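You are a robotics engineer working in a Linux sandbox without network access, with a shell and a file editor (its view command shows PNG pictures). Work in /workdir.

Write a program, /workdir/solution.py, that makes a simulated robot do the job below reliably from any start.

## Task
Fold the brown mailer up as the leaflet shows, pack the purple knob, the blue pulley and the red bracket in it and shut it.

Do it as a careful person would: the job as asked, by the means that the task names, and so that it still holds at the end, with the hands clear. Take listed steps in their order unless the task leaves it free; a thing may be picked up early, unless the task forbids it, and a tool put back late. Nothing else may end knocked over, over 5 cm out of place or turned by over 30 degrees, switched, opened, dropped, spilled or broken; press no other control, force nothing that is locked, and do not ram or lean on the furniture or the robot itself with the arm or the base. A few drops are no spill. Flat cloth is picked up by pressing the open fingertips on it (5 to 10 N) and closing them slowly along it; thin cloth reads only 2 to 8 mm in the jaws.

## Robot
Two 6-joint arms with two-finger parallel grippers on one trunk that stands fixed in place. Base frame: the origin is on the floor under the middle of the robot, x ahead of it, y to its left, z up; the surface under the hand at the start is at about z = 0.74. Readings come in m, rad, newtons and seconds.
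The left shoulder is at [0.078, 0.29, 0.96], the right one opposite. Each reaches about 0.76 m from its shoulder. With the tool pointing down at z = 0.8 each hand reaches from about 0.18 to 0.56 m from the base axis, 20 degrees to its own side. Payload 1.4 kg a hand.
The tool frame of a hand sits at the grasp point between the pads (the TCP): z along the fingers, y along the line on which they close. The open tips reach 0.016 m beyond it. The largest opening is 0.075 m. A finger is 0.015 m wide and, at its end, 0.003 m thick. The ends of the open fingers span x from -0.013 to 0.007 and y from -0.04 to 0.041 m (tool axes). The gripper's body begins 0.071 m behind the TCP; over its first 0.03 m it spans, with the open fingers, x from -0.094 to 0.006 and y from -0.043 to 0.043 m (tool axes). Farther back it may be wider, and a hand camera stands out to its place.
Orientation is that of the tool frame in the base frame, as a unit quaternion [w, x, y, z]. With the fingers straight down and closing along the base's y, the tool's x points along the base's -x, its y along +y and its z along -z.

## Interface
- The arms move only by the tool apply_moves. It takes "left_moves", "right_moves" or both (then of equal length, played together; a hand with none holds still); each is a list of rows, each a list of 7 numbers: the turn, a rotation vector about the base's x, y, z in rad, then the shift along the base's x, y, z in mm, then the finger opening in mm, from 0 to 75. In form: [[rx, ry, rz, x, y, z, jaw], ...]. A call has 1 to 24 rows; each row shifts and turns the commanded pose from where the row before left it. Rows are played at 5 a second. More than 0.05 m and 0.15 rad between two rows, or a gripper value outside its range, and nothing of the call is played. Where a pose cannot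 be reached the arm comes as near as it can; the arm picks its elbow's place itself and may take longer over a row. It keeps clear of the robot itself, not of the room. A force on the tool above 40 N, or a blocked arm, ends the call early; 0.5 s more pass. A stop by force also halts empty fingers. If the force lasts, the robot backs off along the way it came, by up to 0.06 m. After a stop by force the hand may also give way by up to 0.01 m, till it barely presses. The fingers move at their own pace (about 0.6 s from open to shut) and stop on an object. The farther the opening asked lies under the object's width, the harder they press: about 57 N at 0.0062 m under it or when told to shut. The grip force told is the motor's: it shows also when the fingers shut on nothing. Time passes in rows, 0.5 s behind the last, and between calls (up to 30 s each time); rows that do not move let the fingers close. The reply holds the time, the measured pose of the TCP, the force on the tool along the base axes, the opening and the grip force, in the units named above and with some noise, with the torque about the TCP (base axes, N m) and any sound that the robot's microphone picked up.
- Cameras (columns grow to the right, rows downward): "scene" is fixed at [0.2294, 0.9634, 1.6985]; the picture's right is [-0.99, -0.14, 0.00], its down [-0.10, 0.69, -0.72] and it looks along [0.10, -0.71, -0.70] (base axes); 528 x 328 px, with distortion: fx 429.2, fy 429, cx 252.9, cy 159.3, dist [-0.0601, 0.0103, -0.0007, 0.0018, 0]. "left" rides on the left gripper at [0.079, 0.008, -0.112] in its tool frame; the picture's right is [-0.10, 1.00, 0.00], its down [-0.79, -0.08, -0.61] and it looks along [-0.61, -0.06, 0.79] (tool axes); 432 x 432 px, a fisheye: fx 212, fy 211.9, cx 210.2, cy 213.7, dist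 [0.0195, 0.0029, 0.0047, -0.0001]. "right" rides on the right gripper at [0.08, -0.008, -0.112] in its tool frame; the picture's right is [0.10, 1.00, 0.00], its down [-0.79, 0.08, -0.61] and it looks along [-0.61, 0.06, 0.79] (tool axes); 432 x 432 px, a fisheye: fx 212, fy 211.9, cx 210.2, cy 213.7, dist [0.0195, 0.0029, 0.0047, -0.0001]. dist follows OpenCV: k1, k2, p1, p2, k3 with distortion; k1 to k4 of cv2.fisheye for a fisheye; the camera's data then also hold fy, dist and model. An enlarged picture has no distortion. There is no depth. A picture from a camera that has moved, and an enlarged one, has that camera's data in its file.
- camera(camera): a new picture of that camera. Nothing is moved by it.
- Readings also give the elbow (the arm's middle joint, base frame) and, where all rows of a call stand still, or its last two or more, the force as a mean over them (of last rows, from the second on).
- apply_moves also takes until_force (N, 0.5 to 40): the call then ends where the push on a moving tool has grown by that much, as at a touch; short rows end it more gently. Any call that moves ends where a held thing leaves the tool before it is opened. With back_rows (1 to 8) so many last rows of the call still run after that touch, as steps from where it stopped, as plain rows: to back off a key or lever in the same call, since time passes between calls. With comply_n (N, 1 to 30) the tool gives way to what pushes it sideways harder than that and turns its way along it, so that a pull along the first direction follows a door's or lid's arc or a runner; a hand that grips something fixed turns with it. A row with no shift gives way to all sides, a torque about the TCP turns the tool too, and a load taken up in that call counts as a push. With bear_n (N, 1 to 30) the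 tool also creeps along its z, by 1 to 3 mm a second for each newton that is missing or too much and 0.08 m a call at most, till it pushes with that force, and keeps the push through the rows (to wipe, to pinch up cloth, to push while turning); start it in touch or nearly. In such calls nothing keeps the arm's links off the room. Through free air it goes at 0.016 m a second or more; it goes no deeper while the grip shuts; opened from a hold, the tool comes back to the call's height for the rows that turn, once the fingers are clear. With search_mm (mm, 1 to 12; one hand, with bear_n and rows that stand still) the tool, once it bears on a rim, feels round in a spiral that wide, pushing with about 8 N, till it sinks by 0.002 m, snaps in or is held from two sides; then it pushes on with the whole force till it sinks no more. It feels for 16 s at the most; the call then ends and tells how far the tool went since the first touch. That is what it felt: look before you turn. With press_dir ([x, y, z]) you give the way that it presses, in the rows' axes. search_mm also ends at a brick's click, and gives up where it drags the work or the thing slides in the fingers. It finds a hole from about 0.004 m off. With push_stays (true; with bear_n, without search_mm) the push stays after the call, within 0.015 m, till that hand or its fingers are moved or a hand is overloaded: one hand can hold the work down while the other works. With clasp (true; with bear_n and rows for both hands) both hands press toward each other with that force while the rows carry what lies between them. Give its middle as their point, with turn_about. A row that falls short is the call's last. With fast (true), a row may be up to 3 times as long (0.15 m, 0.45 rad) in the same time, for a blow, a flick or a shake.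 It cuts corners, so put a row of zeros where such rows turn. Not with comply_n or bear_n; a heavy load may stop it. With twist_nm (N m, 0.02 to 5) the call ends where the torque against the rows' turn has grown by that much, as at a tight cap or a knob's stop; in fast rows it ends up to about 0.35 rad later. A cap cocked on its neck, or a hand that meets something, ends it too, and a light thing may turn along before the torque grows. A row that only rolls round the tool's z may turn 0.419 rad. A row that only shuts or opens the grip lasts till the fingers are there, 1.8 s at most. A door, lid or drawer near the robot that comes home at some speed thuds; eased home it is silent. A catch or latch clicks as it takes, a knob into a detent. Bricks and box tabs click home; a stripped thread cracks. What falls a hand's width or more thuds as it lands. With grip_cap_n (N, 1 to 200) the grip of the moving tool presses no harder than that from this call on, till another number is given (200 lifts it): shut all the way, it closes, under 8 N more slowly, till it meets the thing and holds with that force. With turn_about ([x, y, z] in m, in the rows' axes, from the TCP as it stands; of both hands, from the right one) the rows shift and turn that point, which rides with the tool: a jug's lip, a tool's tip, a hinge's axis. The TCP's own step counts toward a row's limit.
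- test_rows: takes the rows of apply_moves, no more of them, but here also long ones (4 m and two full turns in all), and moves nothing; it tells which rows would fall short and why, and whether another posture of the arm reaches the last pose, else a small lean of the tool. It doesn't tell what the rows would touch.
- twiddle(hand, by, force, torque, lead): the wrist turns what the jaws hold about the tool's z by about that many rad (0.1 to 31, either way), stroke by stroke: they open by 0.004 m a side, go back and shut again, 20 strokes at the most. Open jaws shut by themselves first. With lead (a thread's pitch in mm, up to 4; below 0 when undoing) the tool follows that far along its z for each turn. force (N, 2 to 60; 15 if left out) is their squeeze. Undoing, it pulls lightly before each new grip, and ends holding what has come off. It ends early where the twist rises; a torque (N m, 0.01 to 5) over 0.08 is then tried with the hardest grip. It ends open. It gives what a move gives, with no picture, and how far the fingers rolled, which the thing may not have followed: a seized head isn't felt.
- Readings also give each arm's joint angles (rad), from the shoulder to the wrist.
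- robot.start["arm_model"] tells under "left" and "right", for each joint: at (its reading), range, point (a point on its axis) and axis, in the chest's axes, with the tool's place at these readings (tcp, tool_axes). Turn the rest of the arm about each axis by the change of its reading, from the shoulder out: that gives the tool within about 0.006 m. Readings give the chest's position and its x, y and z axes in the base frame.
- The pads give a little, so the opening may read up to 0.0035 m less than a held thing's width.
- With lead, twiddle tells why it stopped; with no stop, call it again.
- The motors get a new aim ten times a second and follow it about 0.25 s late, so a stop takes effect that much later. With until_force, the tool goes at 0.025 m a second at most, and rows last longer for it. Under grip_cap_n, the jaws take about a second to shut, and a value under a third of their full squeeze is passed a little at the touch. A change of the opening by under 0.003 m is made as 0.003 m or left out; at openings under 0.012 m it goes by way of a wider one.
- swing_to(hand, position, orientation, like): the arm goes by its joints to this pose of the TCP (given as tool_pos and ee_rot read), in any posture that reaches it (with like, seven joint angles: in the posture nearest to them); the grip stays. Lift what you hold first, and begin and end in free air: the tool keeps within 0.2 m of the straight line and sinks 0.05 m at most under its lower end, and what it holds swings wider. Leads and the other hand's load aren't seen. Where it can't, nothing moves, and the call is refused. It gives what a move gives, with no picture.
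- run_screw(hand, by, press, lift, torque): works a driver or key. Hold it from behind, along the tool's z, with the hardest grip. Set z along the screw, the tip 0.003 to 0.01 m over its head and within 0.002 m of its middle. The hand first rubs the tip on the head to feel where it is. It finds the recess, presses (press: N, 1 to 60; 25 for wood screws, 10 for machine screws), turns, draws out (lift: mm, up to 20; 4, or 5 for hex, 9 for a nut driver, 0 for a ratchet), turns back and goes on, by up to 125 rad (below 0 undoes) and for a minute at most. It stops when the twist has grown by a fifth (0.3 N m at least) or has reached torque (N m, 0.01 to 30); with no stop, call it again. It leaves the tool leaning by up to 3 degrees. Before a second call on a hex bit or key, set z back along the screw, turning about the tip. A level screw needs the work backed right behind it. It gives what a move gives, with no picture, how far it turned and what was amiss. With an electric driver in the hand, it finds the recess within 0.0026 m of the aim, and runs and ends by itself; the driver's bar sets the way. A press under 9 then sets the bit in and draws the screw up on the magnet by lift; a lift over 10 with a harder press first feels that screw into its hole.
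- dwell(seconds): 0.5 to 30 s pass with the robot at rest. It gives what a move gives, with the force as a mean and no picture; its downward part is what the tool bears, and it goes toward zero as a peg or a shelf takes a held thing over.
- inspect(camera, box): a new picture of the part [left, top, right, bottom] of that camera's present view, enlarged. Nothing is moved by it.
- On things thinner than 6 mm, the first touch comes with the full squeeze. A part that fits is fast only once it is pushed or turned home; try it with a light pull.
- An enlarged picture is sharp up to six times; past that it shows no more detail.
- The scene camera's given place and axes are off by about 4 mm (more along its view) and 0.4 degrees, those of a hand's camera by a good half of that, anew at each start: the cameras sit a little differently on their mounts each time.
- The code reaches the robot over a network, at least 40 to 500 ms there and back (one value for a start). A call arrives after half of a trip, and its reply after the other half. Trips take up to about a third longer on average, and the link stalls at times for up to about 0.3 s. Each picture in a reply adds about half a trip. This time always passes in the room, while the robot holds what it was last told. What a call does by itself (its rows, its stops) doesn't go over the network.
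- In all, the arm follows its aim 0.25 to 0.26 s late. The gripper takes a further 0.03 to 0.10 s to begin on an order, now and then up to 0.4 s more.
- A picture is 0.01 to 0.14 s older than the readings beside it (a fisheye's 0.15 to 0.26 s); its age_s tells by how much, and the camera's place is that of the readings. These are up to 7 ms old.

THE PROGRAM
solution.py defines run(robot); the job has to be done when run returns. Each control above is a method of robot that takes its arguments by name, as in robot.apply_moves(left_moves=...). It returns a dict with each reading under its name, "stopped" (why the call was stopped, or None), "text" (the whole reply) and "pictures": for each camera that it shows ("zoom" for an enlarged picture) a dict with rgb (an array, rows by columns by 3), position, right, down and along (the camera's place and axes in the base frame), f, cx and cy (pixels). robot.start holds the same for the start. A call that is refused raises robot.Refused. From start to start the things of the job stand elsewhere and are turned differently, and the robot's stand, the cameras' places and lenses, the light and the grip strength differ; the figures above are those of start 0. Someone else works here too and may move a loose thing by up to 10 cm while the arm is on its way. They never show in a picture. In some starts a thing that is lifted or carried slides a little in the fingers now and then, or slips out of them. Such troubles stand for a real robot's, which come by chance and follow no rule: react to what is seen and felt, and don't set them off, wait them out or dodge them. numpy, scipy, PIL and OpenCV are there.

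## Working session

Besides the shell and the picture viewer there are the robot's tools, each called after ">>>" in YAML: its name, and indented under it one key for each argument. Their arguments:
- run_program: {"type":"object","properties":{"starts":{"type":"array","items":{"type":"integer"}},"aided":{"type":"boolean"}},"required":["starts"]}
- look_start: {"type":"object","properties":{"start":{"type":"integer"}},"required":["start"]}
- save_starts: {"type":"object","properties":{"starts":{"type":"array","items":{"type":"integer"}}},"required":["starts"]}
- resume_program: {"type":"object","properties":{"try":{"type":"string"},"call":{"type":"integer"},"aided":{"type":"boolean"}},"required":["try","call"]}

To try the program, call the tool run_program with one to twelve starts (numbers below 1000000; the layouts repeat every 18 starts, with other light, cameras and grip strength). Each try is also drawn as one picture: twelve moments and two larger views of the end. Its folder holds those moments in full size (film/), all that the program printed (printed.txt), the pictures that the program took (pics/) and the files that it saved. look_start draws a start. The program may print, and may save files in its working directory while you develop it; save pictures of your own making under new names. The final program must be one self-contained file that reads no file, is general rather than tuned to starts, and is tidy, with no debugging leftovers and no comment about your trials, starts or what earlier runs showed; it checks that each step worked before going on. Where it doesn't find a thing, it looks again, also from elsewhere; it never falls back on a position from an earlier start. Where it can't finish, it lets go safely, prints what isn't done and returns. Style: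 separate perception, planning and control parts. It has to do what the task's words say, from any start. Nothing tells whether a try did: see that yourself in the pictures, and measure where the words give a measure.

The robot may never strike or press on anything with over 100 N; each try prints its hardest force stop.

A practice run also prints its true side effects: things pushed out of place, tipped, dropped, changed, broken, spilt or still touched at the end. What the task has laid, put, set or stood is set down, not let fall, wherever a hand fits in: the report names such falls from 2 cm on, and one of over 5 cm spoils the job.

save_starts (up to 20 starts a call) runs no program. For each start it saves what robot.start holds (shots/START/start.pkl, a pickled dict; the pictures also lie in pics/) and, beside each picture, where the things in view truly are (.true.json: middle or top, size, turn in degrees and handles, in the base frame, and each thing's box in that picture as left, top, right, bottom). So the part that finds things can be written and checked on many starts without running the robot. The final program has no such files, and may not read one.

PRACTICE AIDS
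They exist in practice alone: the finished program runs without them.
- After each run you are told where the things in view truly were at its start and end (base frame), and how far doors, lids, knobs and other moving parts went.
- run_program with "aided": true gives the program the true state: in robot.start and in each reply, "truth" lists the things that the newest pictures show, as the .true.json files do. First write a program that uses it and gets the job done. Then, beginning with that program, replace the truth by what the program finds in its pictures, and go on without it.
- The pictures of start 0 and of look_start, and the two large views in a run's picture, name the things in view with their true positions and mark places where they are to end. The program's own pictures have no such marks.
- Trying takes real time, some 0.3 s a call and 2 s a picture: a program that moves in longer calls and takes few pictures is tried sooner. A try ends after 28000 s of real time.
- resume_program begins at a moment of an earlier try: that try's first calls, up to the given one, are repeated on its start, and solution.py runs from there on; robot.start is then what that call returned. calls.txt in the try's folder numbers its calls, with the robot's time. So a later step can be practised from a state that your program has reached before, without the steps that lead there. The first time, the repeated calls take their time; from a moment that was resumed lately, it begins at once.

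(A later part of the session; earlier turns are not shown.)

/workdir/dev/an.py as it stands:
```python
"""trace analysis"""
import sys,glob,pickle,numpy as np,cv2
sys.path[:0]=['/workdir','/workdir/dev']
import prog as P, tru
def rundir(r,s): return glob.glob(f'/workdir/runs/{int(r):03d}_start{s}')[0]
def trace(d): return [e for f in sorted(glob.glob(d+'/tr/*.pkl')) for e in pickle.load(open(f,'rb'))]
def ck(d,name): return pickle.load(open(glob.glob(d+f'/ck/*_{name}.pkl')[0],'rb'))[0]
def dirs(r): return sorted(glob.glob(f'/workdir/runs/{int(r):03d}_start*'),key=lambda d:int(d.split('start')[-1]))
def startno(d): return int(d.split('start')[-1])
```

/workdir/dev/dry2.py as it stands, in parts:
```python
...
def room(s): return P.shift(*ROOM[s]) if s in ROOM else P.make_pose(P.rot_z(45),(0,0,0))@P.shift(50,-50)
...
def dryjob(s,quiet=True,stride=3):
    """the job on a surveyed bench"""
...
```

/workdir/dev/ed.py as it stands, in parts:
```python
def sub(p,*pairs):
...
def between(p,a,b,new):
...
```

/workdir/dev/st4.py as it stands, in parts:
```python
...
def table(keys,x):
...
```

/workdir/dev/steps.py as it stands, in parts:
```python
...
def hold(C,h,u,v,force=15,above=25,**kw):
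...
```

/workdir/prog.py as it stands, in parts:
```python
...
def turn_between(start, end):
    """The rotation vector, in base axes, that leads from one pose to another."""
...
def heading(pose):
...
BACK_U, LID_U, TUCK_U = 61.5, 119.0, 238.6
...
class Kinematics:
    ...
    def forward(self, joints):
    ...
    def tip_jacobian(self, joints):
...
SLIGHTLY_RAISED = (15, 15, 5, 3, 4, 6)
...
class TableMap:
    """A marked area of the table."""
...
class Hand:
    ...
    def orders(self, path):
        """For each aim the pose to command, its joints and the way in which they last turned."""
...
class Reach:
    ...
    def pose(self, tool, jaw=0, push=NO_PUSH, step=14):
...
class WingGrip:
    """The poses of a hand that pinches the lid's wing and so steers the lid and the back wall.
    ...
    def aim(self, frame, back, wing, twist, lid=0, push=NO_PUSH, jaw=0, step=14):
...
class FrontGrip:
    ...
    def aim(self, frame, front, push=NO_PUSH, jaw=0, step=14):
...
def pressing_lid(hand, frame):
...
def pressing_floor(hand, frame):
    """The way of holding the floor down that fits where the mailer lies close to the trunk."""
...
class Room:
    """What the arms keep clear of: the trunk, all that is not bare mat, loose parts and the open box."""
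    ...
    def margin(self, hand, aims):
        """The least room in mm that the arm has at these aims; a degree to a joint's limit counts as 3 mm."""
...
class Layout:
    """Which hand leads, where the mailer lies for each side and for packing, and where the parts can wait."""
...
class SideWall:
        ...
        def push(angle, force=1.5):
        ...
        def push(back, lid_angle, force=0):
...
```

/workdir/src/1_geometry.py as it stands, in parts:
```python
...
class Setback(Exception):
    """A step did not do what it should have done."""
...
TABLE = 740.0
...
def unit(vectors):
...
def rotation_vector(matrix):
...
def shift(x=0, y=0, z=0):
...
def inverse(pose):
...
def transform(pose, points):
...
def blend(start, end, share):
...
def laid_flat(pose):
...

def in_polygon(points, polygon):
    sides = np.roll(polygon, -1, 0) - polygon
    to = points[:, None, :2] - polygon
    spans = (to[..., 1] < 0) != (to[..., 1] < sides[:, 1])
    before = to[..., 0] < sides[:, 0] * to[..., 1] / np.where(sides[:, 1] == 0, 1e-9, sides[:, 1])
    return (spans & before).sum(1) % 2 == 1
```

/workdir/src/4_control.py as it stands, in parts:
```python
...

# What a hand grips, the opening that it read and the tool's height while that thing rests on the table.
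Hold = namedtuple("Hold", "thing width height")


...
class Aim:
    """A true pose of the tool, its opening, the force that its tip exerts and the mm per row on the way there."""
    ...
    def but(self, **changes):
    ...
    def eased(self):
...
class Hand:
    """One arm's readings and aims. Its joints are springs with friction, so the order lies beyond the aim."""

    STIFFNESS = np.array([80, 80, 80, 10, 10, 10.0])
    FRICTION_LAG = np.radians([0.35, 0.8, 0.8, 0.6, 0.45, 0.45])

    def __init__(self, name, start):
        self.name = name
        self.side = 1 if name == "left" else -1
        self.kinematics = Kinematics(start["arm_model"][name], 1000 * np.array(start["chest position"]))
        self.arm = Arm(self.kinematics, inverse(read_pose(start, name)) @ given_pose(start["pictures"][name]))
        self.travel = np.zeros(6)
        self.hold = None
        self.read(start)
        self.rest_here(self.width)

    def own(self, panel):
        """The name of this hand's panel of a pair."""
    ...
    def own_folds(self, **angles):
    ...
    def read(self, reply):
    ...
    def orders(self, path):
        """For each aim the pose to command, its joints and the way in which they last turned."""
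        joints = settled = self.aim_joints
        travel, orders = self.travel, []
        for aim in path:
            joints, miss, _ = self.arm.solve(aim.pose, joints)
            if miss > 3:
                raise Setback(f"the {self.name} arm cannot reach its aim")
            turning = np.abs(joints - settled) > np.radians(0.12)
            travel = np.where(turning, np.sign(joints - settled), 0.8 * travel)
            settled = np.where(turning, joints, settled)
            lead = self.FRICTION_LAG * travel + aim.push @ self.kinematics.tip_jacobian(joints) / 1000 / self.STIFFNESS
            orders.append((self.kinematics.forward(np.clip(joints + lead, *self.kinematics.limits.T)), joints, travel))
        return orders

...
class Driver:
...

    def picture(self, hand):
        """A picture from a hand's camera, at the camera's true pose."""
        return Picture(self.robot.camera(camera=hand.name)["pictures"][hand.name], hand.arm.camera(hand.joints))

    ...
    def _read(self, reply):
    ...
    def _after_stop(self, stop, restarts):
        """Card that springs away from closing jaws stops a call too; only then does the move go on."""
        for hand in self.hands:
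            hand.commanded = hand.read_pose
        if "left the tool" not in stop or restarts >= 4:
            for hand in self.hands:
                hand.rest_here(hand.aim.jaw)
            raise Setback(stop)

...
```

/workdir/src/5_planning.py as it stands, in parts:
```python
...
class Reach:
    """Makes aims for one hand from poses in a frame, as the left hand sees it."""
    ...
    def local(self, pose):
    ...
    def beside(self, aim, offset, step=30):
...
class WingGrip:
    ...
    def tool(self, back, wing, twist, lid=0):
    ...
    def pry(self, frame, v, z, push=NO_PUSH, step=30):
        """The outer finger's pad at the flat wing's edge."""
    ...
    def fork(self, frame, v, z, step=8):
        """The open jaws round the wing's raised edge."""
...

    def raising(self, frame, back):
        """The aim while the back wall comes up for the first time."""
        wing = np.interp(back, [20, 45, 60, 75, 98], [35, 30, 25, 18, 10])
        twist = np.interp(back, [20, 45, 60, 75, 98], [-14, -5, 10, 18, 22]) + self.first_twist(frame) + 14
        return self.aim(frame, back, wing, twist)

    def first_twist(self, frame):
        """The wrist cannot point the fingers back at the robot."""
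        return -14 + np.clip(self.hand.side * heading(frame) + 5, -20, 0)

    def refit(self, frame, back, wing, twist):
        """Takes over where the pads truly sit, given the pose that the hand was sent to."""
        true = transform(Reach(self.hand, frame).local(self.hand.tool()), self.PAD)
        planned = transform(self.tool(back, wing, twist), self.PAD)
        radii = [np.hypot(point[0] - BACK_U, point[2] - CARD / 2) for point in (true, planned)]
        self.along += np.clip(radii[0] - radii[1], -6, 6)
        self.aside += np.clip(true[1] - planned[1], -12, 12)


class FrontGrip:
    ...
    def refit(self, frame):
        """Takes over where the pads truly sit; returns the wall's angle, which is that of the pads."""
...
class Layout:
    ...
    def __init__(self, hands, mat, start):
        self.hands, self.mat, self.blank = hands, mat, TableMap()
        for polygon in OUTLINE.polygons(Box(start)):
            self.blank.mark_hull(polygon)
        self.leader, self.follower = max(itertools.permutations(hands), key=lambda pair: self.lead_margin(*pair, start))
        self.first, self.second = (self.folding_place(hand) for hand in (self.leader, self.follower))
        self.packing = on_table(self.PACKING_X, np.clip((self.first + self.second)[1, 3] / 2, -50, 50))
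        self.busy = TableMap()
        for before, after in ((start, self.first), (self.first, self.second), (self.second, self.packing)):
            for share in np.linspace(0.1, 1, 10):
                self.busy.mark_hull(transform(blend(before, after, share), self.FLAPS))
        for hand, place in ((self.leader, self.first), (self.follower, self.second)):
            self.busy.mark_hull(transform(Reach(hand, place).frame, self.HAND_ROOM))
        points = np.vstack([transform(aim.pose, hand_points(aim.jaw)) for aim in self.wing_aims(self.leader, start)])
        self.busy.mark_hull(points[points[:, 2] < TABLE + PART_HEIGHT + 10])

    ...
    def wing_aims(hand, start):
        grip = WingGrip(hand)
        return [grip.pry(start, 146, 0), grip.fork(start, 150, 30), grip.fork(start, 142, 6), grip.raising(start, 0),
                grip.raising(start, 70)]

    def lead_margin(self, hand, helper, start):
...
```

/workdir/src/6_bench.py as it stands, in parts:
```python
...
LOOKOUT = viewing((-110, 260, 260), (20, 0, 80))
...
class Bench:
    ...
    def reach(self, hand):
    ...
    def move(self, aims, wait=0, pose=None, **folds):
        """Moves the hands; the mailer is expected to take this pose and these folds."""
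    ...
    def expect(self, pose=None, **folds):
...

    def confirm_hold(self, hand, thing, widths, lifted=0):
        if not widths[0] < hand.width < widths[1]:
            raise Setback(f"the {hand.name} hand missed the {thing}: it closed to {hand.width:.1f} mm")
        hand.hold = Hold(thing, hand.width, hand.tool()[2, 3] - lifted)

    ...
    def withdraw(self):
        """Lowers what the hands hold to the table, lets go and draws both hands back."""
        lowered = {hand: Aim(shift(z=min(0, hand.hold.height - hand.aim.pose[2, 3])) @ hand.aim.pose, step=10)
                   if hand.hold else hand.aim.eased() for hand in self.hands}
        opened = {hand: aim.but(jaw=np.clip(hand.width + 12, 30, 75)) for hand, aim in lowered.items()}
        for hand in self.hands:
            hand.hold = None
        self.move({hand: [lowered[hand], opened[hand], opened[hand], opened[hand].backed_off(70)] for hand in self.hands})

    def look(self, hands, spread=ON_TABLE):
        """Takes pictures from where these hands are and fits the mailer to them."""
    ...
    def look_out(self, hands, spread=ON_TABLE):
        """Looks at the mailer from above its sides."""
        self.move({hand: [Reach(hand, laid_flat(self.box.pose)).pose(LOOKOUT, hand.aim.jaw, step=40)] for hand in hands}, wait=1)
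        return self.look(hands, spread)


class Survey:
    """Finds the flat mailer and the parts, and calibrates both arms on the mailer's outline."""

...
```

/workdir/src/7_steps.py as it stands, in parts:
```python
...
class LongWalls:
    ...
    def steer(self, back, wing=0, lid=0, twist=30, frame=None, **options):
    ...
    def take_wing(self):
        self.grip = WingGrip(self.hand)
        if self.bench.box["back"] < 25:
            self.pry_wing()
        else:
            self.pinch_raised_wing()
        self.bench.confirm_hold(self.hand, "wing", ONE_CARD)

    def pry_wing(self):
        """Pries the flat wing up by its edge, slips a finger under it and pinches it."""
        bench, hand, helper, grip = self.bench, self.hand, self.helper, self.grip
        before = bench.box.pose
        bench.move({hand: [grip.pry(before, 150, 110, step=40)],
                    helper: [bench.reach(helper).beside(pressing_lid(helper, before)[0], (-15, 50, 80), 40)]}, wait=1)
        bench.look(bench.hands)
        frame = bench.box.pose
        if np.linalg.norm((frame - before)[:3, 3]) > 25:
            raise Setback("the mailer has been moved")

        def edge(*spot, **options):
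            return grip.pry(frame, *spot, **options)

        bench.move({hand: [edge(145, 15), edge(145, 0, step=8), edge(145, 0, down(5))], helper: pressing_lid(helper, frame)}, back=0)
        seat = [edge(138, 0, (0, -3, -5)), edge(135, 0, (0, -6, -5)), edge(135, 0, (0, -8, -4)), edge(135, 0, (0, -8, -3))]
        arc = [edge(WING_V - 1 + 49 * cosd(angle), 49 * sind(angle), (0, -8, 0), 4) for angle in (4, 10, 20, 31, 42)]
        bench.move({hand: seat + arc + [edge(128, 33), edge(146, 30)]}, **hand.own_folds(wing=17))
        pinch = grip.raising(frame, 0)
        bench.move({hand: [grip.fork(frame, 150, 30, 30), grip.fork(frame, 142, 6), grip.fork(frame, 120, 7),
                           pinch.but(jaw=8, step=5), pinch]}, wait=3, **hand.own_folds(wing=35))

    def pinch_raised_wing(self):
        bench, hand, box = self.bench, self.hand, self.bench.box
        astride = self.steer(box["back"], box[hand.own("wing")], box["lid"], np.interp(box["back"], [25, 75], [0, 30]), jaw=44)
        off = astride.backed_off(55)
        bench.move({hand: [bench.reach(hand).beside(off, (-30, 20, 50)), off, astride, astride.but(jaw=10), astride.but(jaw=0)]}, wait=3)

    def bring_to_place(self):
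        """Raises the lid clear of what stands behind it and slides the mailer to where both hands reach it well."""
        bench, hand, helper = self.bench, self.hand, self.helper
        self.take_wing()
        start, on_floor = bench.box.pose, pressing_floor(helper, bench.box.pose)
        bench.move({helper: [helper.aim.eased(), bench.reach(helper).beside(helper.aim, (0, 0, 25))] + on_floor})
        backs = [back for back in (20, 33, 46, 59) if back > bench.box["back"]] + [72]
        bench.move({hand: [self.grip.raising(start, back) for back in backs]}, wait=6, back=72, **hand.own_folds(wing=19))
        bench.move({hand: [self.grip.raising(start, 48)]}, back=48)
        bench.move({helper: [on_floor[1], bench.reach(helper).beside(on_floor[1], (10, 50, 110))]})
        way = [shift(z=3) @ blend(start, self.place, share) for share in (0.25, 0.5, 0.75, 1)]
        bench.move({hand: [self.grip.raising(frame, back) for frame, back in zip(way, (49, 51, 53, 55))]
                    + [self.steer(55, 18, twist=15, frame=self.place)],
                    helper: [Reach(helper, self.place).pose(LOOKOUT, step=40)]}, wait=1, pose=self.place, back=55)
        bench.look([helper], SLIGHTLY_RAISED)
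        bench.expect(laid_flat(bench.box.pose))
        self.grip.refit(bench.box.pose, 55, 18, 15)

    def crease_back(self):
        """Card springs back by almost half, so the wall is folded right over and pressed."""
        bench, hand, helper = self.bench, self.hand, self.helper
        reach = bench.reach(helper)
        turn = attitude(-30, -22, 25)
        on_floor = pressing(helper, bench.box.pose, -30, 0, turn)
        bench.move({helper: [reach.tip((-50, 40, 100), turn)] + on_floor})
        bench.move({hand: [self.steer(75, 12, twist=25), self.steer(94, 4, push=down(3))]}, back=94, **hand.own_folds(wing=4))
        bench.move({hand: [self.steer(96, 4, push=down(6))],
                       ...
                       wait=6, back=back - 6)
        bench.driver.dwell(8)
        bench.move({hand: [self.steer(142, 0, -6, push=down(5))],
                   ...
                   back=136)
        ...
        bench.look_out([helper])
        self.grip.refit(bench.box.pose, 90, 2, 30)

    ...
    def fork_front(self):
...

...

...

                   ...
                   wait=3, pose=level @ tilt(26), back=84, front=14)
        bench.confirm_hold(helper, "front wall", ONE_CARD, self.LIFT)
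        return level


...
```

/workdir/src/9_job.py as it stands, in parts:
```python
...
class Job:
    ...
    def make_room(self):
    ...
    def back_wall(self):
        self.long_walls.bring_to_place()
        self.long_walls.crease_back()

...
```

```bash
cd /workdir && grep -n -A32 "^def back2" dev/steps.py | cut -c1-220; grep -n -B1 -A22 "^def wing" dev/steps.py | cut -c1-220 | head -70; sed -n 76,82p runs/062_start13/calls.txt | cut -c1-400
```

```text
62:def back2(C,h='left',goal=pose(None,[410,0,TABLE])):
63-    o=OTHER[h]; C.touch=('wingL','lid','back','tuck','bearL')
64-    off,_=hold(C,o,165,10,force=18,yaw=0,lean=(-18,22),jaw=0); fl=lambda:hold(C,o,-25,-10,20,yaw=-20,lean=(-15,25),jaw=0); up,down=fl()
65-    g=lambda *a,**k:wing_grip(C,h,*a,**k); T=g(0,35,-14).T
66-    def fork(v,z,J=30,step=8):
67-        R=(inv(C.B)@T)[:3,:3]; R=R if h=='left' else MIR[:3,:3]@R@MIR[:3,:3]
68-        return Aim(local(C,h,pose(R,np.array([200,v,z])-R@[-1.5,J/2,TIP])),J,np.zeros(3),step)
69-    C.move({h:[fork(150,30,step=30),fork(142,6)],o:off+up+down},'ready')
70-    C.move({h:[fork(120,7),g(0,35,-14,step=5,jaw=8),g(0,35,-14)]},'pinch',wait=3)
71-    C.move({h:[g(20,35,-14),g(45,30,-5)]},'45')
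72-    C.move({h:[g(60,25,10)]},'60',wait=2)
73-    C.move({h:[g(75,18,18)]},'75',wait=2)
74-    C.move({h:[g(90,10,22)]},'90',wait=2)
75-    C.move({h:[g(96,10,22)]},'96',wait=2)
76-    C.move({h:[g(90,10,22)]},'90',wait=2)
77-    C.move({h:[g(70,15,18)]},'70',wait=2)
78-    C.move({h:[g(55,18,15)]},'55',wait=2)
79-    C.move({o:up},'off')
80-    C.move({h:[g(55,18,15,B=goal,lift=3),g(55,18,15,B=goal)]},'moved'); C.B=goal; C.shot('moved',o)
81-    if C.robot: C.status('goal',h)
82-    C.locate(); up,down=fl()
83-    C.move({o:up+down},'hold')
84-    C.move({h:[g(75,12,25),g(95,4,40,push=(0,0,-4)),g(115,0,48,push=(0,0,-10))]},'115')
85-    C.move({o:up+[at(C,o,yaw=-20,lean=(-10,30))((-60,150,110))]},'off')
86-    C.move({h:[g(130,-3,48,lid=-3,push=(0,0,-10))]},'130')
87-    C.move({h:[g(146,-5,48,lid=-5,push=(0,0,-10))]},'146'); C.shot('over',o); C.dwell(4,'held')
88-    C.move({h:[g(125,0,48,push=(0,0,-6)),g(105,0,48,push=(0,0,-2)),g(87,0,48)]},'87')
89-    T=g(87,0,48,jaw=25); C.move({h:[T,T,T._replace(T=T.T@pose(None,[0,0,-45]))]},'free'); C.shot('free',h)
90-def front_wall(C,h='left'):
91-    o=OTHER[h]; C.touch=('front','floor','fearL','fearR')
92-    far=at(C,o,yaw=-60,lean=(-10,30))((-30,130,110)); f0=at(C,h,yaw=-60,lean=(-8,0),jaw=36)
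93-    C.move({h:[f0((-20,190,140)),f0((-125,110,100))],o:[far]},"ready")
94-    pry2(C,h,(-61.5,-21),(-1,0),58.5,38,10,holder(C,o,32,30,yaw=-90,lean=(-5,36)),yaw=-90,finger=-1,jaw=24,extra=(0,24),above=70,force=24,tilt=15)
57-    T=g(wingL=phi,back=88,lid=-50); C.move({h:[T._replace(jaw=25),T._replace(jaw=25),T._replace(jaw=25,T=T.T@pose(None,[0,0,-45]))]},'free'); C.shot('free',h)
58:def wing_grip(C,h,th,phi,fore,lid=0,B=None,push=(0,0,0),step=12,jaw=0,lift=0):
59-    R=rx(-90)@ry(fore)@DOWN; G=pose(R,np.array([197,120,THICK/2])-R@[-3,0,TIP-11])
60-    T=pose(None,[0,0,lift])@panel_poses(dict(back=th,lid=lid,wingL=phi))['wingL']@G; B=C.B if B is None else B
61-    return Aim(B@(T if h=='left' else MIR@T@MIR),jaw,B[:3,:3]@(np.array(push,float)*[1,SIDE[h],1]),step)
62-def back2(C,h='left',goal=pose(None,[410,0,TABLE])):
63-    o=OTHER[h]; C.touch=('wingL','lid','back','tuck','bearL')
64-    off,_=hold(C,o,165,10,force=18,yaw=0,lean=(-18,22),jaw=0); fl=lambda:hold(C,o,-25,-10,20,yaw=-20,lean=(-15,25),jaw=0); up,down=fl()
65-    g=lambda *a,**k:wing_grip(C,h,*a,**k); T=g(0,35,-14).T
66-    def fork(v,z,J=30,step=8):
67-        R=(inv(C.B)@T)[:3,:3]; R=R if h=='left' else MIR[:3,:3]@R@MIR[:3,:3]
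68-        return Aim(local(C,h,pose(R,np.array([200,v,z])-R@[-1.5,J/2,TIP])),J,np.zeros(3),step)
69-    C.move({h:[fork(150,30,step=30),fork(142,6)],o:off+up+down},'ready')
70-    C.move({h:[fork(120,7),g(0,35,-14,step=5,jaw=8),g(0,35,-14)]},'pinch',wait=3)
71-    C.move({h:[g(20,35,-14),g(45,30,-5)]},'45')
72-    C.move({h:[g(60,25,10)]},'60',wait=2)
73-    C.move({h:[g(75,18,18)]},'75',wait=2)
74-    C.move({h:[g(90,10,22)]},'90',wait=2)
75-    C.move({h:[g(96,10,22)]},'96',wait=2)
76-    C.move({h:[g(90,10,22)]},'90',wait=2)
77-    C.move({h:[g(70,15,18)]},'70',wait=2)
78-    C.move({h:[g(55,18,15)]},'55',wait=2)
79-    C.move({o:up},'off')
80-    C.move({h:[g(55,18,15,B=goal,lift=3),g(55,18,15,B=goal)]},'moved'); C.B=goal; C.shot('moved',o)
76 119.3 s apply_moves
77 119.5 s camera
78 119.9 s camera
79 120.5 s test_rows
80 124.1 s apply_moves
81 124.3 s test_rows
82 126.5 s apply_moves
```

```bash
cd /workdir && cat dev/dryall.py | cut -c1-220; cat dev/dry2.py | cut -c1-200 | head -60
```

```text
import sys; sys.path.insert(0,'/workdir/dev')
from dry2 import *
import dry2
from multiprocessing import Pool
def one(s):
    j=dryjob(s); b=j.bench; err=''
    for name,step in j.steps()[1:int(os.environ.get('N',99))]:
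        try: step()
        except P.Setback as e: err=f'{name}: {e}'; break
    return s,err,{(tag,k):v for (tag,g),(v,k) in b.worst.items()},b.driver.rows/5
if __name__=='__main__':
    S=list(map(int,sys.argv[1:])) or [0,1,2,3,6,9,10,12,14,16,17]; W={}
    for s,err,w,t in Pool(2).map(one,S):
        if err: print(s,err)
        for (tag,k),v in w.items():
            if v<float(os.environ.get('T',0)): W.setdefault((tag,k[2:] if k[1]=='.' else k),[]).append(f'{s}{k[0] if k[1]=="." else ""}:{v:.0f}')
    for (tag,k),v in sorted(W.items(),key=lambda t:int(t[0][0].split(':')[1])): print(tag,k,*v[:6],len(v) if len(v)>6 else '')
    print('t',t)
"""kinematic dry run of prog.py's steps with clearances"""
import sys,os,pickle,importlib,numpy as np,cv2
sys.path[:0]=['/workdir','/workdir/dev']
import prog as P, fast, tru
from geo import app,inv
ROOM={0:(0,0),1:(0,-100),2:(50,-150),3:(100,-50),4:(0,-50),5:(50,-150),6:(50,0),7:(0,-100),8:(0,-50),9:(50,0),10:(0,50),11:(0,-100),12:(0,-50),13:(100,-50),14:(50,0),16:(0,0),17:(50,-100)}
def room(s): return P.shift(*ROOM[s]) if s in ROOM else P.make_pose(P.rot_z(45),(0,0,0))@P.shift(50,-50)
SAMP={k:fast._samples(v.outline) for k,v in P.PANELS.items()}
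LAB=np.concatenate([[k]*len(v) for k,v in SAMP.items()])
def cloud(box): return np.concatenate([app(box.panel(k),v) for k,v in SAMP.items()])
def allowed(tag,h):
    f=tag.split(':')[0]; a=['floor']; own=lambda *k:[h.own(x) for x in k]
    if h.hold: a+={'wing':own('wing'),'front wall':['front'],'side wall':own('inner','outer','top'),'lid':['lid']+own('wing')}.get(h.hold.thing,[])
    if f in('pry_wing','pinch_raised_wing'): a+=own('wing')+['lid']
    if f in('fork_front','fold_front','take_front_wall'): a+=['front']+own('wing')
    if f in('get_under_flap','roll','lock','take_side_wall','fold_first','slide_by_wall'): a+=own('inner','outer','top')
    if f in('hold_lid','bend_wing','nudge_back','bend_flaps'): a+=own('wing')+['lid']
    if f in('bend_tuck','shut'): a+=['lid','tuck']
    return a
class Robot:
    def __init__(s,start): s.start=pickle.load(open(f'/workdir/shots/{start}/start.pkl','rb'))
class DryDriver(P.Driver):
    def move(s,aims,wait=0):
        s.paths=paths=s._paths(aims,wait); s.orders={}
        for h,path in paths.items():
            s.orders[h]=o=h.orders(path); h.aim,(h.order,h.aim_joints,h.travel)=path[-1],o[-1]; h.joints=h.aim_joints; h.width=max(h.aim.jaw,40 if h.hold and h.hold.thing in s.partnames else 8.4)
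        s.rows+=len(path)+5; s.clicks+=1
    rows=0; partnames=[p.name for p in P.PARTS]
    def dwell(s,t): s.rows+=5*t
class DryBench(P.Bench):
    def __init__(s,start,quiet=False,stride=2):
        super().__init__(Robot(start)); s.driver=DryDriver(s.driver.robot); s.hands=s.driver.hands; s.start=start; s.quiet=quiet; s.stride=stride
        t=tru.start_truth(start); s.box=P.Box(tru.flat_box(P,t['brown mailer'])); s.pics=0; s.low=[]; s.worst={}; s.tag=''; s.frames=[]; s.lines=[]
        for p in P.PARTS: q=t[p.name]; s.parts[p.name]=P.on_table(1000*q['centre'][0],1000*q['centre'][1],q['yaw']+135)
    def look(s,hands,spread=P.ON_TABLE): s.pics+=len(hands); return []
    def confirm_hold(s,hand,thing,widths,lifted=0): hand.hold=P.Hold(thing,0,hand.tool()[2,3]-lifted); hand.width=40 if thing in s.parts else hand.width
    def move(s,aims,wait=0,pose=None,**folds):
        f=sys._getframe(1)
        while f.f_code.co_name in('move','bend','release','look_out'): f=f.f_back
        tag=f'{f.f_code.co_name}:{f.f_lineno}'; before=s.box; super().move(aims,wait,pose,**folds); after=s.box
        if s.stride is None: return
        paths,orders=s.driver.paths,s.driver.orders; n=len(next(iter(paths.values()))); m={}; R=inv(room(s.start))
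        for i in sorted(set(range(0,n-wait,s.stride))|{n-1}):
            w=min(1,(i+1)/(n-wait)); box=P.Box(P.blend(before.pose,after.pose,w),{k:before[k]+w*(after[k]-before[k]) for k in after.folds})
            Q=cloud(box); HS=[]; rep={}
            for h in s.hands:
                q,jaw=(orders[h][i][1],paths[h][i].jaw) if h in paths else (h.aim_joints,h.aim.jaw); T=h.arm.tool(q); jaw=max(jaw,40) if h.hold and h.hold.thing in s.parts else jaw; H=fast.Hand(h.name
                if h not in paths and pose is None and not folds: continue
                rep[c+'.joint']=H.margin()
                if h in paths: rep[c+'.lean']=6-np.degrees(np.linalg.norm(P.turn_between(T,paths[h][i].pose)))-(0 if rep[c+'.joint']<4 else -9)
                for k,d in H.parts(Q).items():
                    if k in('f+','f-'): d=np.where(np.isin(LAB,allowed(tag,h)),99,d)
                    j=d.argmin(); rep[f'{c}.{k}/{LAB[j]}']=d[j]-1.4+(10 if k in('f+','f-') else 0)
                Z=app(inv(T),pts)[:,2]; rep[c+'.tbl']=pts[Z<-25,2].min()-740
                rep[c+'.plat']=np.hypot(np.maximum(pts[:,0]-160,0),np.maximum(pts[:,2]-850,0)).min()-25
                r=app(R,pts); rep[c+'.driver']=fast.sd_cyl(r,(490,440,740),(490,440,875),18).min(); rep[c+'.gear']=fast.sd_box(r,(335,450),(-480,-278),(740,823)).min()
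                for nm,M in s.parts.items():
                    if not(h.hold and h.hold.thing==nm) and tag.split(':')[0] not in('grip','set_down','put_aside'): rep[c+'.'+nm[0]+'part']=np.maximum(np.linalg.norm(pts[:,:2]-M[:2,3],axis=1)-26,pts[
                s.low.append((tag,h.name,box.pose,pts[pts[:,2]<740+140]))
            for k,d in HS[0].parts(HS[1].pts).items(): rep['hh.'+k]=d.min()-4
```

```bash
cd /workdir && cat > /tmp/bias.py <<'EOF'
import sys; sys.path.insert(0,'/workdir/dev')
import an,numpy as np; P=an.P
for s in (13,1,12,6,0,17):
    d=an.rundir(62,s); job=an.ck(d,'make_room'); b=job.bench; h=job.layout.follower
    for nm,aims in (('lid',P.pressing_lid(h,b.box.pose)),('floor',P.pressing_floor(h,b.box.pose))):
        o=h.orders(aims); 
        T0=h.kinematics.forward(o[1][1]); T=o[2][0]
        bias=aims[2].push@h.kinematics.tip_jacobian(o[2][1])/1000/h.STIFFNESS
        print(s,h.name,nm,'dist %.0f ang %.2f'%(np.linalg.norm((T-T0)[:3,3]),np.linalg.norm(P.turn_between(T0,T))),'bias',np.degrees(bias),'q',np.degrees(o[2][1]))
EOF
python3 /tmp/bias.py; grep -n "def hold" -A12 dev/steps.py | cut -c1-200
```

```text
13 left lid dist 149 ang 0.41 bias [ 0.   7.4  4.4 10.5  5.  -1.9] q [29.1 57.8 72.1 19.  79.9 29.7]
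13 left floor dist 123 ang 0.39 bias [ 0.   5.4  3.6 12.3  3.5  0.7] q [ 43.6  29.4 127.7 -10.5  68.8 -42.6]
1 left lid dist 146 ang 0.39 bias [ 0.   7.6  4.4  9.2  4.7 -1.7] q [34.1 64.9 58.8 29.1 83.2 37.8]
1 left floor dist 115 ang 0.36 bias [ 0.   5.4  3.5 10.5  3.2  0.3] q [ 46.8  33.1 121.9  -4.9  71.4 -36. ]
12 right lid dist 148 ang 0.40 bias [ 0.   7.6  4.4  9.7  5.2 -1.9] q [36.2 62.1 64.2 25.7 82.  42.1]
12 right floor dist 102 ang 0.33 bias [0.  4.9 3.2 9.4 4.9 0.1] q [ 38.   28.3 130.1  -5.7  65.1 -42. ]
6 left lid dist 107 ang 0.31 bias [ 0.   6.   3.5  6.8  6.2 -1.8] q [ 20.7  44.2 100.1  12.   76.   24.3]
6 left floor dist 89 ang 0.30 bias [0.  3.9 2.7 9.  4.4 0.2] q [ 38.9  19.9 146.3 -12.2  66.3 -44.7]
0 right lid dist 119 ang 0.35 bias [ 0.   6.   3.7  9.4  4.8 -1.8] q [ 32.1  40.5 107.    4.4  81.8  33.9]
0 right floor dist 124 ang 0.39 bias [ 0.   5.4  3.6 12.5  1.8  0.5] q [ 59.5  29.9 127.2 -12.1  77.4 -26.5]
17 right lid dist 116 ang 0.31 bias [ 0.   6.8  3.8  5.8  5.6 -1.5] q [17.  57.  74.6 26.7 76.8 19.1]
17 right floor dist 86 ang 0.27 bias [0.  4.5 2.8 7.  4.7 0.3] q [ 28.1  27.7 131.8   0.7  64.2 -57.4]
5:def hold(C,h,u,v,force=15,above=25,**kw):
6-    f=at(C,h,**kw)
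7-    return [f((u,v,above))],[f((u,v,THICK),step=10),f((u,v,THICK),push=(0,0,-force))]
8-def local_err(C,h): return C.B[:3,:3].T@C.err(h)*[1,SIDE[h],1]
9-def truth_angles(C): return {k:C.truth['brown mailer '+v]['now'] for k,v in TRUE.items() if 'brown mailer '+v in C.truth}
10-def pry(C,h,hinge,out,R,rise=36,N=8,others=({},{}),yaw=0,finger=1,extra=(0,0),above=80,jaw=46):
11-    """lift the free edge that lies R beyond the hinge point in direction out"""
12-    o=np.array(out,float); f=at(C,h,yaw=yaw,lean=8*o+extra,jaw=jaw,finger=finger); H=np.array(hinge,float)
13-    P=lambda x,z:(*(H+o*x),z); push=lambda a,b:(*(-a*o),-b)
14-    C.move({h:[f(P(R+6,above)),f(P(R+6,15))],**others[0]})
15-    C.move({h:[f(P(R+6,0),step=8),f(P(R+6,0),push=push(0,6))],**others[1]},'touch'); C.level(h); C.locate()
16-    C.move({h:[f(P(R+2,0),push=push(2,6)),f(P(R-1,0),push=push(4,6)),f(P(R-1,0),push=push(6,5)),f(P(R-1,0),push=push(N,3))]},'edge')
17-    C.move({h:[f(P(R-1,2),push=push(N,0))]+[f(P((R-1)*cosd(a),2+R*sind(a)),push=push(N,0),step=4) for a in np.linspace(0,rise,5)[1:]]},'carry')
--
118:def holder(C,h,u,v,**kw):
119-    f=at(C,h,**kw); return lambda z,**k:f((u,v,z),**k)
120-def front2(C,h='left',N=10,V=19,top=152):
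121-    o=OTHER[h]; C.touch=('front','floor','fearL','fearR'); v=30
122-    H=lambda z,back=None,**k:at(C,o,yaw=-92,lean=(-11,41))((25,24,z),push=(0,0,0) if back is None else (-back,0,-V),**k)
123-    f=lambda u,z,push=(0,0,0),t=15,s=18,step=30:at(C,h,yaw=-90,finger=-1,jaw=24,lean=(-t,s))((u,v,z),push=push,step=step)
124-    far=at(C,o,yaw=-70,lean=(-10,35))((-10,100,110)); f0=at(C,h,yaw=-60,lean=(-8,10),jaw=24)
125-    C.move({h:[f0((-20,190,140)),f0((-125,110,100)),f(-127,70),f(-127,15)],o:[far,far,far,H(75),H(25)]},'ready')
126-    C.move({h:[f(-127,0,step=8),f(-127,0,(0,0,-6))],o:[H(THICK,step=10),H(THICK,0)]},'touch'); C.level(h)
127-    C.move({h:[f(-122,0,(2,0,-6)),f(-119,0,(4,0,-6)),f(-119,0,(6,0,-5)),f(-119,0,(N,0,-3))],o:[H(THICK,b) for b in(0,1,3,N*0.6)]},'edge')
128-    def g(a):
129-        r=np.interp(a,[25,50,80],[57.5,51,44]); lag=np.interp(a,[25,50,80],[0,7,0]); n=np.array([sind(a),0,cosd(a)]); M=0.0042*(0.45*a+6)/0.044
130-        w=np.interp(a,[25,55],[1,0]); push=w*np.array([N,0,0])+(1-w)*M*n; b=a-lag
```

```bash
cd /workdir && tail -22 dev/dry2.py | cut -c1-200; cat > /tmp/tw.py <<'EOF'
import sys; sys.path.insert(0,'/workdir/dev')
from dry2 import *
for s in [0,1,2,3,4,5,6,7,8,9,10,11,12,13,14,15,16,17]:
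    try: j=dryjob(s)
    except Exception as e: print(s,'no',repr(e)[:50]); continue
    b=j.bench; L=P.Layout(b.hands,b.mat,b.box.pose); h=L.leader; g=P.WingGrip(h); room=P.Room(b.mat)
    out=f'{s:2d} {h.name[0]} hd{h.side*P.heading(b.box.pose):4.0f} x{b.box.pose[0,3]:.0f} '
    for nm,fr in (('S',b.box.pose),('P',L.first)):
        for back,wing in ((30,30),(55,18),(75,14),(95,10)):
            ok=[t for t in range(-40,51,5) if room.margin(h,[g.aim(fr,back,wing,t)])>0]
            out+=f' {nm}{back}:'+(f'{min(ok)}..{max(ok)}' if ok else '-')
    print(out)
EOF
python3 /tmp/tw.py
```

```text
        ims=[]; I=inv(P.laid_flat(box.pose))
        for az,el in views:
            V=np.array([[0,1,0],[0,0,-1],[-1,0,0]])@P.rot_y(el)@P.rot_z(-az); im=np.full((size,size,3),255,np.uint8); sc=size/640
            pr=lambda X:(app(I,X)-[0,0,130 if el<45 else 0])@V.T*sc+[size/2,size/2,0]
            Qs=[pr(L) for L in P.OUTLINE.polygons(box)]
            for Q in Qs: cv2.fillPoly(im,[np.int32(Q[:,:2])],(170,205,230))
            for Q in Qs: cv2.polylines(im,[np.int32(Q[:,:2])],True,(30,60,110),1)
            for H in HS:
                for p in pr(H.pts): cv2.circle(im,(int(p[0]),int(p[1])),0,(0,0,200) if H.h=='left' else (200,0,0),1)
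            cv2.putText(im,tag,(4,16),0,0.5,(0,0,0),1); ims.append(im)
        s.frames.append(np.hstack(ims)); cv2.imwrite('/workdir/view/a.png',np.vstack(s.frames))
def ready(b):
    x,y=b.box.pose[:2,3]; c=P.on_table(max(330,x+30),np.clip(y,-60,100)); st=b.stride; b.stride=None
    b.move({h:[P.Reach(h,c).pose(P.make_pose(P.TOOL_DOWN,(0,170,210)),75,step=40)] for h in b.hands}); b.stride=st

def dryjob(s,quiet=True,stride=3):
    """the job on a surveyed bench"""
    real=pickle.load(open('/workdir/dev/benches.pkl','rb'))[s]; b=DryBench(s,quiet,stride); b.mat=real.mat; ready(b)
    j=P.Job.__new__(P.Job); j.bench=b; j.done=1
    P.Porter.sight=lambda self,part,hand,within:self.bench.parts[part.name]
    grip0=P.Porter.grip
    return j
 0 l hd -21 x273  S30:-35..15 S55:-5..35 S75:10..50 S95:25..50 P30:-35..20 P55:-10..35 P75:0..50 P95:5..50
 1 r hd  13 x350  S30:-25..40 S55:-5..50 S75:5..50 S95:10..50 P30:-35..20 P55:-10..35 P75:0..50 P95:5..50
 2 r hd  17 x334  S30:-20..45 S55:0..50 S75:5..50 S95:10..50 P30:-35..15 P55:-10..35 P75:0..50 P95:5..50
 3 r hd  17 x389  S30:-25..40 S55:-5..50 S75:5..50 S95:10..50 P30:-35..20 P55:-10..40 P75:0..50 P95:5..50
4 no KeyError(4)
5 no KeyError(5)
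 6 r hd  -1 x303  S30:-25..35 S55:-5..50 S75:0..50 S95:10..50 P30:-35..20 P55:-15..40 P75:-5..50 P95:5..50
7 no KeyError(7)
8 no KeyError(8)
 9 l hd -23 x329  S30:-40..0 S55:-5..0 S75:15..50 S95:30..50 P30:-35..20 P55:-10..35 P75:0..50 P95:5..50
10 r hd  -5 x277  S30:-30..30 S55:-10..50 S75:0..50 S95:5..50 P30:-40..15 P55:-15..35 P75:-5..50 P95:5..50
11 no KeyError(11)
12 l hd  37 x355  S30:-10..50 S55:5..50 S75:15..50 S95:45..50 P30:-35..20 P55:-10..40 P75:0..50 P95:5..50
13 no KeyError(13)
14 r hd   8 x327  S30:-25..40 S55:-5..50 S75:5..50 S95:10..50 P30:-35..20 P55:-15..40 P75:-5..50 P95:5..50
15 r hd -18 x252  S30:-40..10 S55:-20..30 S75:-5..50 S95:0..50 P30:- P55:10..35 P75:0..50 P95:5..50
16 r hd  21 x286  S30:-10..50 S55:5..50 S75:10..50 S95:45..50 P30:-35..10 P55:-15..40 P75:-5..50 P95:5..50
17 l hd   2 x374  S30:-35..25 S55:-10..45 S75:0..50 S95:5..50 P30:-40..20 P55:-15..35 P75:-5..50 P95:5..50
```

```bash
cd /workdir
cat > /tmp/e.py <<'EOF'
import sys; sys.path.insert(0,'/workdir/dev')
from ed import *
sub('4_control.py',
'''    FRICTION_LAG = np.radians([0.35, 0.8, 0.8, 0.6, 0.45, 0.45])
''','''    FRICTION_LAG = np.radians([0.35, 0.8, 0.8, 0.6, 0.45, 0.45])
    LONGEST_LEAD = 115.0  # beyond this the robot takes the arm to be blocked
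''',
'''        self.hold = None
        self.read(start)
''','''        self.hold = None
        self.astray = False
        self.read(start)
''',
'''            if miss > 3:
''','''            if miss > (3 if aim.step < 30 else 30):
''',
'''            lead = self.FRICTION_LAG * travel + aim.push @ self.kinematics.tip_jacobian(joints) / 1000 / self.STIFFNESS
''','''            jacobian = self.kinematics.tip_jacobian(joints)
            spring = aim.push @ jacobian / 1000 / self.STIFFNESS
            lead = self.FRICTION_LAG * travel + spring * min(1, self.LONGEST_LEAD / max(np.linalg.norm(jacobian @ spring), 1))
''',
'''    def picture(self, hand):
''','''    def restate(self, hand):
        """After a stop the robot's command is known only roughly; a swing to it, in free air, sets it exactly."""
        turn = rotation_vector(hand.commanded)
        angle = np.linalg.norm(turn)
        self._read(self.robot.swing_to(hand=hand.name, position=(hand.commanded[:3, 3] / 1000).tolist(),
                                       orientation=np.r_[np.cos(angle / 2), np.sin(angle / 2) * unit(turn)].tolist(),
                                       like=np.insert(hand.joints, 2, 0).tolist()))
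        hand.astray = False

    def picture(self, hand):
''',
'''            hand.commanded = hand.read_pose
        if "left''','''            hand.commanded, hand.astray = hand.read_pose, True
        if "left''',
'''# What a hand grips, the opening that it read and the tool's height while that thing rests on the table.
Hold = namedtuple("Hold", "thing width height")
''','''# What a hand grips, the opening that it read and, for a part, the tool's height while it stands on the table.
Hold = namedtuple("Hold", "thing width height")
''')
sub('6_bench.py',
'''    def confirm_hold(self, hand, thing, widths, lifted=0):
''','''    def confirm_hold(self, hand, thing, widths):
''',
'''hand.width, hand.tool()[2, 3] - lifted)''','''hand.width, hand.tool()[2, 3] if thing in self.parts else None)''',
'''        lowered = {hand: Aim(shift(z=min(0, hand.hold.height - hand.aim.pose[2, 3])) @ hand.aim.pose, step=10)
                   if hand.hold else hand.aim.eased() for hand in self.hands}
''','''        def drop(hand):
            if hand.hold is None:
                return 0
            if hand.hold.height:
                return hand.aim.pose[2, 3] - hand.hold.height
            return min(transform(self.box.pose, (u, 0, 0))[2] for u in (-BACK_U, BACK_U)) - TABLE

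        lowered = {hand: Aim(shift(z=-max(0, drop(hand))) @ hand.aim.pose, hand.aim.jaw, step=10) for hand in self.hands}
''',
'''for hand in hands}, wait=1)
        return self.look(hands, spread)
''','''for hand in hands}, wait=1)
        for hand in hands:
            if hand.astray:
                self.driver.restate(hand)
        return self.look(hands, spread)
''')
sub('7_steps.py','ONE_CARD, self.LIFT)','ONE_CARD)')
between('5_planning.py','    def raising(self, frame, back):','    def first_twist','''    def pinch(self, frame):
        return self.aim(frame, 0, 35, self.first_twist(frame))

    def raising(self, room, frames, back, wing=None, lid=0):
        """The aims for this angle of the back wall in each frame, with one twist that the arm can keep in all."""
        wing = np.interp(back, [20, 45, 60, 75, 98], [35, 30, 25, 18, 10]) if wing is None else wing
        wanted = np.interp(back, [20, 45, 55, 75, 98], [-14, -5, 10, 18, 22])
        best, best_merit = None, -np.inf
        for twist in sorted(range(-35, 51, 5), key=lambda option: abs(option - wanted)):
            if 10 - 0.4 * abs(twist - wanted) > best_merit:
                aims = [self.aim(frame, back, wing, twist, lid) for frame in frames]
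                merit = min(room.margin(self.hand, aims), 10) - 0.4 * abs(twist - wanted)
                if merit > best_merit:
                    best, best_merit = aims, merit
        return best

''')
sub('5_planning.py',
'''        grip = WingGrip(hand)
        return [grip.pry(start, 146, 0), grip.fork(start, 150, 30), grip.fork(start, 142, 6), grip.raising(start, 0),
                grip.raising(start, 70)]
''','''        grip = WingGrip(hand)
        return [grip.pry(start, 146, 0), grip.fork(start, 150, 30), grip.fork(start, 142, 6), grip.pinch(start),
                grip.aim(start, 75, 18, 20)]
''',
'''    def refit(self, frame, back, wing, twist):
        """Takes over where the pads truly sit, given the pose that the hand was sent to."""
        true = transform(Reach(self.hand, frame).local(self.hand.tool()), self.PAD)
        planned = transform(self.tool(back, wing, twist), self.PAD)
''','''    def refit(self, frame, back, wing):
        """Takes over where the pads truly sit, given the folds that the hand was sent to make."""
        true = transform(Reach(self.hand, frame).local(self.hand.tool()), self.PAD)
        planned = transform(self.tool(back, wing, 0), self.PAD)
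''',
'''        self.hands, self.mat, self.blank = hands, mat, TableMap()
''','''        self.hands, self.mat, self.start, self.blank = hands, mat, start, TableMap()
''')
sub('7_steps.py','pinch = grip.raising(frame, 0)','pinch = grip.pinch(frame)',
'self.grip.refit(bench.box.pose, 90, 2, 30)','self.grip.refit(bench.box.pose, 90, 2)',
'''        astride = self.steer(box["back"], box[hand.own("wing")], box["lid"], np.interp(box["back"], [25, 75], [0, 30]), jaw=44)
''','''        astride = self.grip.raising(Room(bench.mat), [box.pose], box["back"], box[hand.own("wing")], box["lid"])[0].but(jaw=44)
''')
between('7_steps.py','    def bring_to_place(self):','    def crease_back','''    def bring_to_place(self):
        """Raises the lid clear of what stands behind it and slides the mailer to where both hands reach it well."""
        bench, hand, helper, room = self.bench, self.hand, self.helper, Room(self.bench.mat)
        self.take_wing()
        start, on_floor = bench.box.pose, pressing_floor(helper, bench.box.pose)
        bench.move({helper: [helper.aim.eased(), bench.reach(helper).beside(helper.aim, (0, 0, 25))] + on_floor})
        rising = [self.grip.raising(room, [start], back)[0] for back in (20, 33, 46, 60, 75, 88, 98) if back > bench.box["back"]]
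        carrying = self.grip.raising(room, [blend(start, self.place, share) for share in (0, 0.5, 1)], 55, 20)[0]
        bench.move({hand: rising}, wait=10, back=92, lid=6, **hand.own_folds(wing=10))
        bench.move({hand: self.grip.raising(room, [start], 75) + [carrying]}, wait=2, back=50, lid=5, **hand.own_folds(wing=20))
        bench.move({helper: [on_floor[1], bench.reach(helper).beside(on_floor[1], (10, 50, 110))]})
        for _ in range(3):
            grip = inverse(bench.box.pose) @ hand.aim.pose
            way = [shift(z=3) @ blend(bench.box.pose, self.place, share) for share in (0.1, 0.5, 0.9)] + [self.place]
            bench.move({hand: [Aim(pose @ grip, step=12) for pose in way],
                        helper: [Reach(helper, self.place).pose(LOOKOUT, step=40)]}, wait=2, pose=self.place)
            bench.look([helper], SLIGHTLY_RAISED)
            bench.expect(laid_flat(bench.box.pose))
            if near(bench.box.pose, self.place, 15, 5):
                self.grip.refit(bench.box.pose, 55, 20)
                return
        raise Setback("the mailer does not follow the hand")

''')
sub('1_geometry.py','''def in_polygon(''','''def near(pose, other, distance, angle):
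    return np.linalg.norm((pose - other)[:3, 3]) < distance and np.degrees(np.linalg.norm(turn_between(pose, other))) < angle


def in_polygon(''')
sub('7_steps.py','''        if np.linalg.norm((frame - before)[:3, 3]) > 25:
''','''        if not near(frame, before, 25, 10):
''')
sub('9_job.py','''        self.long_walls.bring_to_place()
''','''        if self.bench.box["back"] < 25 and not near(self.bench.box.pose, self.layout.start, 25, 10):
            self.make_room()
        self.long_walls.bring_to_place()
''')
EOF
python3 /tmp/e.py && python3 dev/build.py && sed -i 's/def confirm_hold(s,hand,thing,widths,lifted=0): hand.hold=P.Hold(thing,0,hand.tool()\[2,3\]-lifted)/def confirm_hold(s,hand,thing,widths): hand.hold=P.Hold(thing,0,None)/' dev/dry2.py && N=3 python3 dev/dryall.py 0 1 2 3 6 9 10 12 14 16 17
```

```text
bring_to_place:1501 j5/tuck 0r:-0 10l:-12 17r:-1 
grip:1809 plat 16r:-4 
t 122.6
```

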